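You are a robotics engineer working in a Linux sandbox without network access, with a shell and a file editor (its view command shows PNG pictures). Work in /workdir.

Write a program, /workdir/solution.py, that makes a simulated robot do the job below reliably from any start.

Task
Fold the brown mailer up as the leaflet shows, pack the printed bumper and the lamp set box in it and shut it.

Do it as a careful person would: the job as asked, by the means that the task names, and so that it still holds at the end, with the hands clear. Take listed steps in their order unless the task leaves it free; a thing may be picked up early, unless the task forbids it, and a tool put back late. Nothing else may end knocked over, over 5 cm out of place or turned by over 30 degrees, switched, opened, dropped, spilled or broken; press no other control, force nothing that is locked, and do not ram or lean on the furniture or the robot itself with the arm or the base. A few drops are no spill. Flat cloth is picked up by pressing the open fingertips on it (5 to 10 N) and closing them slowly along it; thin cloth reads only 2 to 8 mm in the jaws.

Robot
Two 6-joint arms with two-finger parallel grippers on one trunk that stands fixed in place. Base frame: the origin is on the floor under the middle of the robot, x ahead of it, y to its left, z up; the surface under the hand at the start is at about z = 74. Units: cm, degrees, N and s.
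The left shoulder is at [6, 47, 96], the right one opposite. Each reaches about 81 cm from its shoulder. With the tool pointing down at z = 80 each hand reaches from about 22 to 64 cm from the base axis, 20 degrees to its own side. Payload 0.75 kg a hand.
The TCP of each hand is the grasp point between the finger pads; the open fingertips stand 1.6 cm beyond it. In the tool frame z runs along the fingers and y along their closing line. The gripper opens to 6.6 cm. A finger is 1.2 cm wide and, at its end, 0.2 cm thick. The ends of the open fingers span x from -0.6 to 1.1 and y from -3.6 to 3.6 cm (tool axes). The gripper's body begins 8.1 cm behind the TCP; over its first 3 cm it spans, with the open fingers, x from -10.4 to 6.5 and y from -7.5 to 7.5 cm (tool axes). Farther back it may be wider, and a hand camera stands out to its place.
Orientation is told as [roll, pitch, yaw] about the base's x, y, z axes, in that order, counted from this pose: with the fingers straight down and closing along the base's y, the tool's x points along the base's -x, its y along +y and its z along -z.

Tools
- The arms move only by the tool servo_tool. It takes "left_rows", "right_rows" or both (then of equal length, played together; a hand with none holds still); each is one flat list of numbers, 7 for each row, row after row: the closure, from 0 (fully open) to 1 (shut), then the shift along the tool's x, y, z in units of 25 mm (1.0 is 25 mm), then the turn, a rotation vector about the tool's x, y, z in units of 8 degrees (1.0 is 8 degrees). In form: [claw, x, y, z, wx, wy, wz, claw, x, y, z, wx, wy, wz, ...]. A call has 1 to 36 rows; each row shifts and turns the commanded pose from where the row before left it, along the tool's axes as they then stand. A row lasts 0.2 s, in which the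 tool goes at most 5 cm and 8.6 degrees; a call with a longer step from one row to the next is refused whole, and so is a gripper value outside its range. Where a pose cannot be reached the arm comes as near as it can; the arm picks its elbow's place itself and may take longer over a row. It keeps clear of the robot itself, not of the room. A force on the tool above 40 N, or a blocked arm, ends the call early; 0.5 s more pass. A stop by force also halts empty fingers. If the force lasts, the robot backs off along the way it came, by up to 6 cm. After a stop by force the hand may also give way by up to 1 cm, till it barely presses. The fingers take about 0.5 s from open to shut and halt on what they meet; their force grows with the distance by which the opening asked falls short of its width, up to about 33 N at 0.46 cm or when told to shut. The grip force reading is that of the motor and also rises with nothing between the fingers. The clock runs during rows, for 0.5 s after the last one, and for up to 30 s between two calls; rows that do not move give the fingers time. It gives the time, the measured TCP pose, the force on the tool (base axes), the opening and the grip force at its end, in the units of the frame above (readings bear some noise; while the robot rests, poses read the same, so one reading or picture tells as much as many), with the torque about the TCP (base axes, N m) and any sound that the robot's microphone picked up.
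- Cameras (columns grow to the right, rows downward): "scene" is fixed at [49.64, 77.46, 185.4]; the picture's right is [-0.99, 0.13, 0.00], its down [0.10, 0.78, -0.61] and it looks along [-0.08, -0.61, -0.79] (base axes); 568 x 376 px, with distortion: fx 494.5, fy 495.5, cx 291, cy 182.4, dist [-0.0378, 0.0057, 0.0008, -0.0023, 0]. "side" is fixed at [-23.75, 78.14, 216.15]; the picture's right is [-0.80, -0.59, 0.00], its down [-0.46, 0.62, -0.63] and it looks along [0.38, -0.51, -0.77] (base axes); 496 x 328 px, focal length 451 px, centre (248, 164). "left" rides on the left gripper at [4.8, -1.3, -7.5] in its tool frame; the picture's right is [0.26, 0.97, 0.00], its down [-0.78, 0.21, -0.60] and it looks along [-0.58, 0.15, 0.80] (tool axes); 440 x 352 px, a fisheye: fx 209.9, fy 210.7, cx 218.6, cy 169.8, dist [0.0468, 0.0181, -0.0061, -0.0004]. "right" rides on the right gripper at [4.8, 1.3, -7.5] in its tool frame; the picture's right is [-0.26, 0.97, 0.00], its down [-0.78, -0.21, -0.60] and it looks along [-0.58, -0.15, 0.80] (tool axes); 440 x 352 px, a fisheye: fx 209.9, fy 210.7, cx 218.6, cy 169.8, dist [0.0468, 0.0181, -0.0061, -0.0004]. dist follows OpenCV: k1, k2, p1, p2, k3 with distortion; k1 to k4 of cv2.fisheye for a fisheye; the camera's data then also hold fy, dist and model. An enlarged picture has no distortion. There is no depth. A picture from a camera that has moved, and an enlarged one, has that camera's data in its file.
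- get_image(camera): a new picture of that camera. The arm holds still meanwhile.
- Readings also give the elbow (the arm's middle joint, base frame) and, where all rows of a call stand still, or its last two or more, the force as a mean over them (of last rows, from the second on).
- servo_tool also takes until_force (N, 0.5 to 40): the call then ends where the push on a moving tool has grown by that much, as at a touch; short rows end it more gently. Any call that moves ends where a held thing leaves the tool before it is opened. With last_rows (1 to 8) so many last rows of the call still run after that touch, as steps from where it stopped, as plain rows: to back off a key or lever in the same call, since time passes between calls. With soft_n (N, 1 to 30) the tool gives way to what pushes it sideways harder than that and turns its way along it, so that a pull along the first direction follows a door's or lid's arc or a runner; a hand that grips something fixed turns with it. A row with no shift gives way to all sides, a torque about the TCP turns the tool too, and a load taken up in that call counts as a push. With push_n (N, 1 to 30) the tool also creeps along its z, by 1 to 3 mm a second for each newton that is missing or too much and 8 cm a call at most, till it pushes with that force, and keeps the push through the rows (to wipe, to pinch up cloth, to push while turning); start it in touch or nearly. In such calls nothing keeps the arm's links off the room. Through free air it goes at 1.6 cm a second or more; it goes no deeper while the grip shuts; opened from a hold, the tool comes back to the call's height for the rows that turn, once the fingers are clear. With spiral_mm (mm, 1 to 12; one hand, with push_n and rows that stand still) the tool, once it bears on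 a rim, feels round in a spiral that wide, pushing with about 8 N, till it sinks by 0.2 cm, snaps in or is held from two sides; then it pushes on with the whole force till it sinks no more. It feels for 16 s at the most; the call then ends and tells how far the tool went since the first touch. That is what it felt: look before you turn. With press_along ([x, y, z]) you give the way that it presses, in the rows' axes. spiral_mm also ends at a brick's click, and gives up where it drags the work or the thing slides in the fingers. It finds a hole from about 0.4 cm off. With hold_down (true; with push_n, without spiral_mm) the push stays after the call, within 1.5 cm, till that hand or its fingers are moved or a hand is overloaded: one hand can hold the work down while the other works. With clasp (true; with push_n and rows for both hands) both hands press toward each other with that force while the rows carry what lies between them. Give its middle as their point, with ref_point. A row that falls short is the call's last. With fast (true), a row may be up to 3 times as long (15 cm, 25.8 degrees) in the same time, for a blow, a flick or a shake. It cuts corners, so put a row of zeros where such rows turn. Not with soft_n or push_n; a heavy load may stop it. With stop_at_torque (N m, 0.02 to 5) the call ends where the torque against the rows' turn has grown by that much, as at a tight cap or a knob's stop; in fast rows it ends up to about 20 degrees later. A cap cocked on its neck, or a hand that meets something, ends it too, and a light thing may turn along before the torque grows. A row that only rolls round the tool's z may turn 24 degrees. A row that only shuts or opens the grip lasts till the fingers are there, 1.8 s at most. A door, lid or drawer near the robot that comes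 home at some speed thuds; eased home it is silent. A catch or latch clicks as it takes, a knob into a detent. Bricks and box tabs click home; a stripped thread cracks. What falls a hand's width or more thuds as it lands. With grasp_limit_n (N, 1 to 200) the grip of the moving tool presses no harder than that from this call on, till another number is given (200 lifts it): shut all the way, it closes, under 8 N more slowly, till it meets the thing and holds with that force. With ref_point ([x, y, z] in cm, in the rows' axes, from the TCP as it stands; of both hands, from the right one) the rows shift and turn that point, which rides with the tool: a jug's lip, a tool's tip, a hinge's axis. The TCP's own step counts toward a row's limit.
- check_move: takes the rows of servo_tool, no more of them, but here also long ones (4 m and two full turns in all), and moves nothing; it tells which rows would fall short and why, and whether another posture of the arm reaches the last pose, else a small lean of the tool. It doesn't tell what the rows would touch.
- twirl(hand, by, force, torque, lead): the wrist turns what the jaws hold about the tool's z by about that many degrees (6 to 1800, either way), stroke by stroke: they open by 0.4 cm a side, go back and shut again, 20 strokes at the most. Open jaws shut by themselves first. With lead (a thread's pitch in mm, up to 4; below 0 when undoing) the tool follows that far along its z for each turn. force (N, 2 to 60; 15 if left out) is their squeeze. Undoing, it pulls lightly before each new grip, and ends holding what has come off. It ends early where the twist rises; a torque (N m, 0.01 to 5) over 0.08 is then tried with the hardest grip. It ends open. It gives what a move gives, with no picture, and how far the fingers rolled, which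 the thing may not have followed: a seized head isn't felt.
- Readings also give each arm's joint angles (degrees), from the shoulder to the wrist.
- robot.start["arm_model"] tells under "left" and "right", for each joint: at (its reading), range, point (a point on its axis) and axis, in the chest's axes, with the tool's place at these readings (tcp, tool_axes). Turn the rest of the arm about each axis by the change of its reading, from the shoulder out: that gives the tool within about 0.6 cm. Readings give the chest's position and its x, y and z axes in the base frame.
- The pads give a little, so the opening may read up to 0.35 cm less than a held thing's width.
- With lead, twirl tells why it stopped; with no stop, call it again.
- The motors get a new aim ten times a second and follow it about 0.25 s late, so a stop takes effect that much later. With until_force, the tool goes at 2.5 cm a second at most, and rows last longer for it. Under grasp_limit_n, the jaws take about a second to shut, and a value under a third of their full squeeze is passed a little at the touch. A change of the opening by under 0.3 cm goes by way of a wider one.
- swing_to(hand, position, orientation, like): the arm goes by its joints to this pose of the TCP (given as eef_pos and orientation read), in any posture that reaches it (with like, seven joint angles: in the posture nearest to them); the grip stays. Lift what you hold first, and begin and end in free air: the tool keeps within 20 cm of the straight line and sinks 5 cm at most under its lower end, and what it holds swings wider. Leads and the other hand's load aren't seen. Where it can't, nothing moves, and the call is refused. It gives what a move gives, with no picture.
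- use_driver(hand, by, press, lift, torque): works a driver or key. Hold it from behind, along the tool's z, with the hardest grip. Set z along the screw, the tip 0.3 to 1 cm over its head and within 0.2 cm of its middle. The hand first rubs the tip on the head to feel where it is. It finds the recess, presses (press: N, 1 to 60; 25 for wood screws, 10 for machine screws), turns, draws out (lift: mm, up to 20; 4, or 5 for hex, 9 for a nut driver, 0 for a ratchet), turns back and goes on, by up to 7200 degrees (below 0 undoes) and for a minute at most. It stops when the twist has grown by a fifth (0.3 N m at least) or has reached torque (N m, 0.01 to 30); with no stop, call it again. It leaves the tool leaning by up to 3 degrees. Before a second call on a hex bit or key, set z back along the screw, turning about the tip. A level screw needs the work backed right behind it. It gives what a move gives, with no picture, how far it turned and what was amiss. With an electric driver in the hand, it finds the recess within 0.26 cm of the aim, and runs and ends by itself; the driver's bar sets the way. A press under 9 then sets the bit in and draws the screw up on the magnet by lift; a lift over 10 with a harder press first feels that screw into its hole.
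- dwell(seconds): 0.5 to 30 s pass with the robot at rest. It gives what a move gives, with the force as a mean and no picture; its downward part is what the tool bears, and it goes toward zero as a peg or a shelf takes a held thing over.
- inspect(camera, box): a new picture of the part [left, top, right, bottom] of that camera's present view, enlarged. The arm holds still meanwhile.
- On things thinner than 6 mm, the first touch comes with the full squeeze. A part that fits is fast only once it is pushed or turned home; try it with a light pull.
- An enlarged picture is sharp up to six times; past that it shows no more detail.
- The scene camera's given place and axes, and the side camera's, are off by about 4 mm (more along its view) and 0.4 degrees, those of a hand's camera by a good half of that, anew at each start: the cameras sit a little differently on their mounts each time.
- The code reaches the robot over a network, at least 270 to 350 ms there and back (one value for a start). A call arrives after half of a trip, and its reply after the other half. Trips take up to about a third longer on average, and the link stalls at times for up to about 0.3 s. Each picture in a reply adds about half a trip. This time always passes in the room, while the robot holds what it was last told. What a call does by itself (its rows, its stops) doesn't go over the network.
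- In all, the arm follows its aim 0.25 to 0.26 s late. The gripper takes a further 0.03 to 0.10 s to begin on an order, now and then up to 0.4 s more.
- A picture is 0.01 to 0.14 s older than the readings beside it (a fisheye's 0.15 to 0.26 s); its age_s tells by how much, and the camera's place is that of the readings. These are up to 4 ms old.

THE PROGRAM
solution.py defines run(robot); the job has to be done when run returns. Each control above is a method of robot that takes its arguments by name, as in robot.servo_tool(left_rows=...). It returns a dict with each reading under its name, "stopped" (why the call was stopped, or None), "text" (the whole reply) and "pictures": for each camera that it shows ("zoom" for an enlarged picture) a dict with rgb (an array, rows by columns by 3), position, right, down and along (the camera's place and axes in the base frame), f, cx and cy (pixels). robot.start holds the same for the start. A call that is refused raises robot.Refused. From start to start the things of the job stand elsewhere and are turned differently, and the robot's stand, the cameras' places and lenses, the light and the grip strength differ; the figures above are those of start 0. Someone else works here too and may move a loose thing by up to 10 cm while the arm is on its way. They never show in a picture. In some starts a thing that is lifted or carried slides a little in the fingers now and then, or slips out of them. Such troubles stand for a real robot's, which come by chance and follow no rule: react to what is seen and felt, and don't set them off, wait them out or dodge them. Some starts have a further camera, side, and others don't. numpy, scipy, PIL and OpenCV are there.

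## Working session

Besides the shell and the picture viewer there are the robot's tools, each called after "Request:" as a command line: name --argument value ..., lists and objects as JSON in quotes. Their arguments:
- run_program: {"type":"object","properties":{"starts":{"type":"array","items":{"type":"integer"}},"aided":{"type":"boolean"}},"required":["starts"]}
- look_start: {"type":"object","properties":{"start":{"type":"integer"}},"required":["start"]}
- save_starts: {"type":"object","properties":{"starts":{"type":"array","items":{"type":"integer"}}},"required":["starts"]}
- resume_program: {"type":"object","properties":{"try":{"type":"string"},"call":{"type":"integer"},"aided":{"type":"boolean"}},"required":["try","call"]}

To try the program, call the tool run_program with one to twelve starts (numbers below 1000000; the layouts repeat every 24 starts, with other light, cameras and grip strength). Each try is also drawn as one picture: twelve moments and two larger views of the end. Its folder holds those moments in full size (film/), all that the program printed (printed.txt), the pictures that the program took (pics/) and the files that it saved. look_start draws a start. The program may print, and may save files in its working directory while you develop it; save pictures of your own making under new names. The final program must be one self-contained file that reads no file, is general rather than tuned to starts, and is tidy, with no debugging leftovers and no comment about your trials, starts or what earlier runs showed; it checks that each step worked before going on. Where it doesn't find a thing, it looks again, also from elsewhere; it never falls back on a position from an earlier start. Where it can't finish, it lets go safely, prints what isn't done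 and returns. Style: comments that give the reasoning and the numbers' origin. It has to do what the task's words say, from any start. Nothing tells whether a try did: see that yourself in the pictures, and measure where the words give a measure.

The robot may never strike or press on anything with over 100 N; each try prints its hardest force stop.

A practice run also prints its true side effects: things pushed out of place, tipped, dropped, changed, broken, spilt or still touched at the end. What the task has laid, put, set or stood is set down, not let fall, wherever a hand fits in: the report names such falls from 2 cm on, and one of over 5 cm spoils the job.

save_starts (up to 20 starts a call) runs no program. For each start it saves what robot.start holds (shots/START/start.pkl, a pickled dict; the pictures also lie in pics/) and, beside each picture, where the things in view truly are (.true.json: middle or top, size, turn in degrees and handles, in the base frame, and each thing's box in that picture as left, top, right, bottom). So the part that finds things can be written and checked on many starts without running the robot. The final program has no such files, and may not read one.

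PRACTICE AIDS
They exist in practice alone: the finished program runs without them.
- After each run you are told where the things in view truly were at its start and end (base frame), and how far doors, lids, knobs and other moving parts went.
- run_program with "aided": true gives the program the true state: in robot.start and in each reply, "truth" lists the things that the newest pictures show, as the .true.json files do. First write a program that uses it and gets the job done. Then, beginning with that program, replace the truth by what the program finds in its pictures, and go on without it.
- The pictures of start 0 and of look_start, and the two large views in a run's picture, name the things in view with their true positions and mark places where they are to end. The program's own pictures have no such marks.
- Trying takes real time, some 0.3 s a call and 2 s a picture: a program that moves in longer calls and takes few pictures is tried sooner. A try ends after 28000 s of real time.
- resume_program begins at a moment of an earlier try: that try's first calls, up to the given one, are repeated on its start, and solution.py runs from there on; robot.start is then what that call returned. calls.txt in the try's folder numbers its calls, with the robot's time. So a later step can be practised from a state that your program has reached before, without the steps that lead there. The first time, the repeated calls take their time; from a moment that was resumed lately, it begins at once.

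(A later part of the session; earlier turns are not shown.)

```bash
cd /workdir; wc -l src/*.py dev/*.py; cat src/a_core.py
```

```text
  185 src/a_core.py
  188 src/b_see.py
  246 src/c_fold.py
   29 dev/bot.py
   21 dev/cal.py
   28 dev/cal2.py
   19 dev/cal3.py
  114 dev/devlib.py
   23 dev/e1.py
   17 dev/e2.py
   14 dev/e3.py
   11 dev/f0.py
   33 dev/f1.py
   25 dev/f2.py
   27 dev/f3.py
   12 dev/f4.py
   16 dev/f5.py
   36 dev/f6.py
   44 dev/g.py
   33 dev/h.py
   20 dev/i.py
   33 dev/idk.py
   24 dev/j.py
   18 dev/kin.py
  124 dev/lib.py
   33 dev/mock.py
   14 dev/mont.py
   16 dev/opt.py
   37 dev/p1.py
   40 dev/p2.py
   10 dev/r1.py
    5 dev/r2.py
    4 dev/r3.py
   13 dev/rect.py
   16 dev/top.py
 1528 total
import numpy as np
import cv2
from scipy.spatial.transform import Rotation as Rot

SIDE = {'left': 1, 'right': -1}
OTHER = {'left': 'right', 'right': 'left'}
TABLE = 74.0
OPEN = 6.6
DOWN = np.diag([-1., 1., -1.])
TIP = np.array([0.25, 0., 1.6])
UPPER, FORE, HAND = 30.59, 30.0, 19.97
PLAY = np.array([0.22, 1.15, 0.5, 0.3, 0.35, 0.3])
SAG = np.array([0., -0.2, 0., 0., 0., 0.])


def rot(axes, angles):
    return Rot.from_euler(axes, angles, degrees=True).as_matrix()


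def unit(v):
    return np.asarray(v, float) / np.linalg.norm(v)


def angle_of(R):
    return np.degrees(Rot.from_matrix(R).magnitude())


def wrap(deg):
    return (deg + 180) % 360 - 180


def polar(r, deg):
    return r * np.cos(np.radians(deg)), r * np.sin(np.radians(deg))


def ik(hand, tip, R):
    s = SIDE[hand]
    w = tip - R @ TIP - HAND * R[:, 2] - [6., 47. * s, 96.]
    azimuth, far = np.arctan2(w[1], w[0]), np.linalg.norm(w)
    d = min(far, UPPER + FORE - 1e-3)
    line = np.arctan2(np.hypot(w[0], w[1]), w[2])
    upper = line - np.arccos((UPPER**2 + d**2 - FORE**2) / (2 * UPPER * d))
    fore = line + np.arccos((FORE**2 + d**2 - UPPER**2) / (2 * FORE * d))
    wrist = Rot.from_matrix(Rot.from_euler('ZY', [azimuth, fore]).as_matrix().T @ R).as_euler('ZYZ', degrees=True)
    shoulder = np.degrees(upper) - 11.31
    return np.array([-s * np.degrees(azimuth), shoulder, np.degrees(fore) - shoulder, -s * wrist[0], wrist[1], -s * wrist[2]]), far


def fk(hand, q):
    s = SIDE[hand]
    azimuth, upper, fore = np.radians([-s * q[0], q[1] + 11.31, q[1] + q[2]])
    out = UPPER * np.sin(upper) + FORE * np.sin(fore)
    wrist = np.array([6 + out * np.cos(azimuth), 47 * s + out * np.sin(azimuth), 96 + UPPER * np.cos(upper) + FORE * np.cos(fore)])
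    R = Rot.from_euler('ZY', [azimuth, fore]).as_matrix() @ rot('ZYZ', [-s * q[3], q[4], -s * q[5]])
    return wrist + HAND * R[:, 2] + R @ TIP, R


def attitude(hand, heading, back, out, roll):
    s = SIDE[hand]
    return rot('ZYX', [heading, back, -s * out]) @ rot('Z', s * roll) @ DOWN


def P(x, y, z, back=0., out=0., roll=0., gap=OPEN, jaw=0):
    """Way point in the mailer's frame, written for the left hand (the right one mirrors y)."""
    return np.array([x, y, z, back, out, roll, gap, jaw], float)


class Arms:
    def __init__(self, robot):
        self.robot, self.reply = robot, robot.start
        self.origin, self.heading = np.array([35., 0., TABLE]), 0.
        self.goal, self.sent, self.slack, self.error = {}, {}, {}, {}
        for hand in SIDE:
            self.goal[hand] = np.r_[np.zeros(7), self.reply[hand + '_width']]
            self.error[hand] = np.zeros(15)
            self.restart(hand)

    def call(self, name, **args):
        reply = getattr(self.robot, name)(**args)
        if 'left_eef_pos' in reply:
            self.reply = reply
        return reply

    def raw(self, hand):
        R = rot('xyz', self.reply[hand + '_orientation']) @ DOWN
        return np.array(self.reply[hand + '_eef_pos']) + R @ TIP, R

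    def read(self, hand):
        (tip, R), error = self.raw(hand), self.error[hand]
        q = ik(hand, tip, R)[0]
        (p0, R0), (p1, R1) = fk(hand, q), fk(hand, q + error[:6])
        return tip + p1 - p0 + error[6:9], R1 @ R0.T @ R

    def restart(self, hand):
        self.sent[hand], (tip, R) = self.raw(hand), self.read(hand)
        s, g = SIDE[hand], self.goal[hand]
        back, out, roll = Rot.from_matrix(rot('Z', -g[3]) @ R @ DOWN).as_euler('YXZ', degrees=True)
        self.goal[hand] = np.r_[tip, g[3], back, -s * out, (s * roll - g[6] + 180) % 360 - 180 + g[6], g[7]]
        self.slack[hand] = np.zeros(6)

    def world(self, p):
        return self.origin + rot('Z', self.heading) @ np.asarray(p, float)

    def local(self, p):
        return rot('Z', -self.heading) @ (np.asarray(p, float) - self.origin)

    def resolve(self, hand, p, frame=None):
        s, (origin, heading) = SIDE[hand], frame or (self.origin, self.heading)
        R = attitude(hand, heading, *p[3:6])
        tip = origin + rot('Z', heading) @ [p[0], s * p[1], p[2]] - s * p[7] * p[6] / 2 * R[:, 1]
        return np.r_[tip, heading, p[3:7]]

    def pose(self, hand, g):
        return g[:3], attitude(hand, *g[3:7])

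    def move(self, paths, speed=12., turn=40., frame=None, **options):
        legs = max(len(p) for p in paths.values())
        steps = {h: [] for h in paths}
        at = {h: self.goal[h] for h in paths}
        for i in range(legs):
            to = {h: self.resolve(h, p[min(i, len(p) - 1)], frame) for h, p in paths.items()}
            n = int(np.ceil(max(max(np.linalg.norm((to[h] - at[h])[:3]) / speed, np.linalg.norm((to[h] - at[h])[3:7]) / turn,
                                    abs(to[h][7] - at[h][7]) / 10, 0.2) for h in paths) / 0.2 - 1e-6))
            for h in paths:
                steps[h] += [at[h] + (to[h] - at[h]) * (j + 1) / n for j in range(n)]
            at = to
        return self.follow(steps, **options)

    def go(self, hand, path, *pace, **options):
        return self.move({hand: path}, *pace, **options)

    def both(self, path, *pace, **options):
        return self.move({hand: path for hand in SIDE}, *pace, **options)

    def lag(self, hand):
        return rot('Z', -self.heading) @ (self.read(hand)[0] - self.goal[hand][:3]) * [1, SIDE[hand], 1]

    def width(self, hand):
        return self.reply[hand + '_width']

    def follow(self, steps, **options):
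        rows = {h: [] for h in steps}
        joints = {h: ik(h, self.goal[h][:3] - self.error[h][6:9], self.pose(h, self.goal[h])[1])[0] for h in steps}
        for i in range(len(next(iter(steps.values())))):
            aim = {}
            for h in steps:
                tip, R = self.pose(h, steps[h][i])
                q = ik(h, tip - self.error[h][6:9], R)[0]
                self.slack[h] = np.clip(self.slack[h] + (q - joints[h]) / 0.08, -1, 1)
                joints[h], aim[h] = q, fk(h, q - self.error[h][:6] + self.slack[h] * PLAY + SAG)
            n = int(np.ceil(max(max(np.linalg.norm(aim[h][0] - self.sent[h][0]) / 4.6, angle_of(self.sent[h][1].T @ aim[h][1]) / 8.4, 1) for h in steps)))
            for h in steps:
                (p0, R0), (p1, R1) = self.sent[h], aim[h]
                twist = Rot.from_matrix(R0.T @ R1).as_rotvec() / n
                for j in range(1, n + 1):
                    p, R = self.sent[h]
                    pn, Rn = p0 + (p1 - p0) * j / n, R0 @ Rot.from_rotvec(twist * j).as_matrix()
                    shift = R.T @ (pn - Rn @ TIP - p + R @ TIP)
                    rows[h].append([float(np.clip(1 - steps[h][i][7] / OPEN, 0, 1)), *(shift / 2.5), *(np.degrees(twist) / 8)])
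                    self.sent[h] = pn, Rn
                self.goal[h] = steps[h][i]
        for i in range(0, len(next(iter(rows.values()))), 36):
            reply = self.call('servo_tool', **{h + '_rows': [float(v) for row in rows[h][i:i + 36] for v in row] for h in rows}, **options)
            if reply['stopped'] or 'short' in reply['text']:
                for h in SIDE:
                    self.restart(h)
                return False
        return True

    def press(self, hand, newton, rows=8):
        along = self.sent[hand][1].T @ [0., 0., -1.]
        claw = float(np.clip(1 - self.goal[hand][7] / OPEN, 0, 1))
        reply = self.call('servo_tool', **{hand + '_rows': [claw, 0, 0, 0, 0, 0, 0] * rows}, push_n=newton,
                          press_along=[float(v) for v in along], hold_down=True)
        return not reply['stopped']

    def wait(self, seconds):
        self.call('dwell', seconds=seconds)

    def settle(self, hand):
        """In free air: take the gap between reading and goal as an error in the command last sent."""
        tip, R = self.read(hand)
        goal_tip, goal_R = self.pose(hand, self.goal[hand])
        p, Rs = self.sent[hand]
        self.sent[hand] = p + tip - goal_tip, R @ goal_R.T @ Rs
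```

```bash
cd /workdir; cat src/b_see.py
```

```text
# Half of the die line, traced from the flat mailer: X toward the lid, Y to the left, cm from the middle of the base.
EDGES = {
    'front': [[(-10.9, 1.1), (-10.9, 8.5)]],
    'front ear': [[(-10.62, 8.7), (-10.62, 10.75), (-9.07, 13.15), (-5.87, 13.15)]],
    'back ear': [[(5.87, 13.15), (9.07, 13.15), (10.62, 10.75), (10.62, 8.7)]],
    'flap': [[(-5.25, 13.4), (-5.25, 14.7)], [(-4.84, 15.0), (-4.54, 20.85), (-1.0, 20.85)],
             [(1.0, 20.85), (4.54, 20.85), (4.84, 15.0)], [(5.25, 14.7), (5.25, 13.4)]],
    'lid': [[(11.8, 9.4), (12.77, 10.6), (14.16, 11.7), (15.44, 12.52), (18.46, 12.52), (20.1, 7.8)],
            [(21.0, 7.15), (23.66, 7.15), (25.3, 6.5), (25.96, 4.85), (25.96, 0.)]],
}
CREASES = {
    'base': [[(-5.15, 0.), (-5.15, 8.5)], [(5.15, 0.), (5.15, 8.5)], [(-5.0, 8.82), (-1.4, 8.82)], [(1.4, 8.82), (5.0, 8.82)]],
    'front ear': [[(-10.5, 8.5), (-5.6, 8.5)], [(-5.35, 8.9), (-5.35, 12.8)]],
    'back ear': [[(10.5, 8.5), (5.6, 8.5)], [(5.35, 8.9), (5.35, 12.8)]],
    'flap': [[(-4.8, 14.97), (4.8, 14.97)]],
    'lid': [[(10.93, 0.), (10.93, 7.7)], [(20.9, 0.), (20.9, 7.1)], [(11.4, 7.7), (20.0, 7.7)]],
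    'slot': [[(-1.0, 8.13), (1.0, 8.13)]],
}


def pieces(parts=None, length=1.6):
    """The die line cut into short pieces: rows of middle (3), half length vector (3), outward normal (3), is-a-crease."""
    rows = []
    for crease, table in enumerate((EDGES, CREASES)):
        for part, lines in table.items():
            for s in (1, -1):
                if parts is not None and part not in parts and (part, s) not in parts:
                    continue
                for line in lines:
                    for a, b in zip(np.array(line[:-1]), np.array(line[1:])):
                        n = max(1, round(np.linalg.norm(b - a) / length))
                        half, normal = (b - a) / n / 2, unit([a[1] - b[1], b[0] - a[0]])
                        for i in range(n):
                            middle = a + half * (2 * i + 1)
                            rows.append([middle[0], s * middle[1], 0.3, half[0], s * half[1], 0, normal[0], s * normal[1], 0, crease])
    return np.array(rows)


class View:
    """One picture with its camera; points are in the base frame."""

    def __init__(self, picture):
        self.cam, self.rgb = picture, picture['rgb'].astype(np.float32) + 2
        self.place = np.array(picture['position'], float)
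        self.axes = np.c_[picture['right'], picture['down'], picture['along']]
        self.light = np.log(self.rgb.mean(2))
        smooth = cv2.GaussianBlur(self.rgb, (0, 0), 1)
        warm = np.log(smooth[..., 0] / smooth[..., 2])
        # Card and wood are warm in colour, the robot, floor and leaflet are neutral; thin dark cuts survive the opening.
        bright = self.light > np.percentile(self.light, 60)
        other = (warm < 0.45 * np.percentile(warm[bright], 70)) | (self.light < np.percentile(self.light, 90) - 1.7)
        other = cv2.morphologyEx(other.astype(np.uint8), cv2.MORPH_OPEN, np.ones((7, 7), np.uint8))
        self.clear = 1 - cv2.dilate(other, np.ones((7, 7), np.uint8)).astype(np.float32)

    def project(self, points):
        c, d = self.cam, (points - self.place) @ self.axes
        r = np.hypot(d[..., 0], d[..., 1]) + 1e-9
        k = c.get('dist')
        if c.get('model') == 'fisheye':
            t = np.minimum(np.arctan2(r, d[..., 2]), 1.5)
            x, y = np.moveaxis(d[..., :2], -1, 0) * t * (1 + k[0] * t**2 + k[1] * t**4 + k[2] * t**6 + k[3] * t**8) / r
        else:
            x, y = np.moveaxis(d[..., :2], -1, 0) / np.maximum(d[..., 2], 0.5 * r)
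            if k is not None:
                q = x * x + y * y
                g = 1 + k[0] * q + k[1] * q * q
                x, y = x * g + 2 * k[2] * x * y + k[3] * (q + 2 * x * x), y * g + k[2] * (q + 2 * y * y) + 2 * k[3] * x * y
        return np.stack([c['cx'] + c['f'] * x, c['cy'] + c.get('fy', c['f']) * y], -1)

    def sample(self, image, pixels):
        flat = pixels.reshape(len(pixels), -1, 2).astype(np.float32)
        return cv2.remap(image, flat, None, cv2.INTER_LINEAR).reshape(pixels.shape[:-1] + image.shape[2:])

    def shift(self, change, pivot):
        """Turns the camera about the pivot and shifts it."""
        R = Rot.from_rotvec(change[3:]).as_matrix()
        self.place, self.axes = pivot + R @ (self.place - pivot) + change[:3], R @ self.axes

    def evidence(self, lines, reach):
        """For each piece: how much the picture looks like it at each pixel step across it, and that step's pose derivative."""
        middle, half, normal, crease = lines[:, :3], lines[:, 3:6], lines[:, 6:9], lines[:, 9] > 0
        facing = ((self.place - middle) * normal).sum(1) > 0
        middle = middle - np.outer(facing & ~crease, [0, 0, 0.3])
        at = self.project(middle)
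        along = (self.project(middle + half) - self.project(middle - half)) / 2
        across = along[:, ::-1] * [1, -1] / (np.linalg.norm(along, axis=1)[:, None] + 1e-9)
        scale = ((self.project(middle + 0.1 * normal) - at) * across).sum(1) * 10
        across, scale = across * np.sign(scale)[:, None], abs(scale)
        steps = np.arange(-reach - 8, reach + 9.)
        grid = at[:, None, None] + steps[:, None, None] * across[:, None, None] + np.linspace(-0.9, 0.9, 7)[:, None] * along[:, None, None]
        profile, clear = self.sample(self.light, grid).mean(2), self.sample(self.clear, grid).min(2) > 0.99
        index = np.arange(8, len(steps) - 8)
        width = np.where(crease, np.clip(np.round(0.5 * scale), 2, 8), np.clip(np.round(0.1 * scale), 1, 3)).astype(int)[:, None]
        row = np.arange(len(lines))[:, None]
        inner, here, outer = profile[row, index - width], profile[row, index], profile[row, index + width]
        strength = np.where(crease[:, None], ((inner + outer) / 2 - here - 0.25 * abs(inner - outer)) / 0.05, (outer - inner) / 0.12)
        valid = clear[row, index - width] & clear[row, index + width] & (scale[:, None] > 1.5)
        return np.tanh(strength) * valid, valid, middle, at, across

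    def register(self, lines, pivot, doubt):
        """Moves the camera till the lines lie on their images.

        Returns the move (shift, turn about the pivot), its information matrix, and the mean evidence and count of the pieces in sight.
        """
        rng, prior = np.random.default_rng(0), np.linalg.inv(doubt)
        total, cov = np.zeros(6), doubt
        for blur, reach, tries in ((4., 45, 4000), (2.5, 25, 1200), (1.2, 12, 600), (0.6, 8, 400)):
            strength, valid, middle, at, across = self.evidence(lines, reach)
            moves = [np.eye(3)[i] + 0 * middle for i in range(3)] + [np.cross(np.eye(3)[i], middle - pivot) for i in range(3)]
            slope = np.stack([((self.project(middle - 0.002 * m) - at) * across).sum(1) / 0.002 for m in moves], 1)
            gain = cv2.GaussianBlur(np.maximum(strength, -0.2).astype(np.float32), (0, 1), blur) * max(1, blur / 1.5)
            gain[:, [0, -1]] = 0
            mean, row = np.zeros(6), np.arange(len(lines))
            for _ in range(6):
                # Cross-entropy search: the best few per cent of the drawn moves give the next draw.
                trial = rng.multivariate_normal(mean, cov, tries)
                place = np.clip(np.round(trial @ slope.T).astype(int) + reach, 0, 2 * reach)
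                score = gain[row, place].sum(1) - 0.25 * ((total + trial) @ prior * (total + trial)).sum(1)
                best = trial[np.argsort(-score)[:max(25, tries // 60)]]
                mean, cov = best.mean(0), np.cov(best.T) * 1.3 + 1e-12 * np.eye(6)
            self.shift(mean, pivot)
            pivot, total = pivot + mean[:3], total + mean
            seen = valid[:, reach]
            cov = np.linalg.inv(slope[seen].T @ slope[seen] / (max(1, seen.sum()) * (0.6 * blur)**2) + 4 * prior)
        strength, valid = self.evidence(lines, 1)[:2]
        found = slope[strength.max(1) > 0.5]
        return total, found.T @ found / 1.5**2, strength.max(1).sum() / max(1, valid[:, 1].sum()), int(valid[:, 1].sum())


def placed(lines, origin, heading):
    R = rot('Z', heading)
    return np.c_[lines[:, :3] @ R.T + origin, lines[:, 3:6] @ R.T, lines[:, 6:9] @ R.T, lines[:, 9]]


ARM_DOUBT = np.r_[1, 1, 1, 3, 1.5, 1.5, [0.6] * 3, [0.2] * 3, [0.005] * 3]
SCATTER = np.diag(np.r_[[0.12] * 3, [0.006] * 3]**2)


class Eyes(Arms):
    """Learns the arms' errors and the mailer's pose together (a Kalman filter) from hand camera pictures of the die line."""

    def __init__(self, robot):
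        super().__init__(robot)
        self.doubt = np.diag(np.r_[ARM_DOUBT, ARM_DOUBT, 1, 1, 2]**2)
        self.lying = {(part, s) for part in (*EDGES, *CREASES) for s in (1, -1)}
        self.standing = []

    def unsure(self, cm, deg):
        self.doubt[30:, 30:] += np.diag([cm, cm, deg])**2

    def view(self, hand, picture=None):
        view = View(picture or self.call('get_image', camera=hand)['pictures'][hand])
        (raw_tip, raw_R), (tip, R), mount = self.raw(hand), self.read(hand), self.error[hand][9:]
        turn = R @ Rot.from_rotvec(mount[3:]).as_matrix() @ raw_R.T
        view.place, view.axes = tip + turn @ (view.place - raw_tip) + R @ mount[:3], turn @ view.axes
        return view

    def in_sight(self, view):
        lines = pieces(self.lying)
        ray = self.local(view.place) - lines[:, :3]
        for low, high in self.standing:
            ends = np.sort([(low - lines[:, :3]) / ray, (high - lines[:, :3]) / ray], 0)
            free = np.maximum(ends[0].max(1), 0) > np.minimum(ends[1].min(1), 1)
            lines, ray = lines[free], ray[free]
        return placed(lines, self.origin, self.heading)

    def look(self, hand, picture=None):
        view, (tip, R) = self.view(hand, picture), self.read(hand)
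        q, first = ik(hand, tip, R)[0], 15 * (hand == 'right')
        p0, R0 = fk(hand, q)
        H = np.zeros((6, 33))
        for i in range(6):
            p1, R1 = fk(hand, q + 0.1 * np.eye(6)[i])
            H[:, first + i] = 10 * np.r_[p1 - p0, Rot.from_matrix(R1 @ R0.T).as_rotvec()]
        H[:3, first + 6:first + 9], H[:3, first + 9:first + 12], H[3:, first + 12:first + 15] = np.eye(3), R, R
        H[:2, 30:32], H[:, 32] = -np.eye(2), -np.radians(np.r_[np.cross([0, 0, 1], tip - self.origin), 0, 0, 1])
        expected = H @ self.doubt @ H.T + SCATTER
        move, information, quality, count = view.register(self.in_sight(view), tip, 4 * expected)
        self.seen = move, quality, count, view
        if quality < 0.4 or count < 12:
            return False
        gain = self.doubt @ H.T @ np.linalg.inv(expected + np.linalg.inv(information + 1e-3 * np.linalg.inv(expected)))
        change, self.doubt = gain @ move, self.doubt - gain @ H @ self.doubt
        self.error = {'left': self.error['left'] + change[:15], 'right': self.error['right'] + change[15:30]}
        self.origin, self.heading = self.origin + np.r_[change[30:32], 0], self.heading + change[32]
        return True
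```

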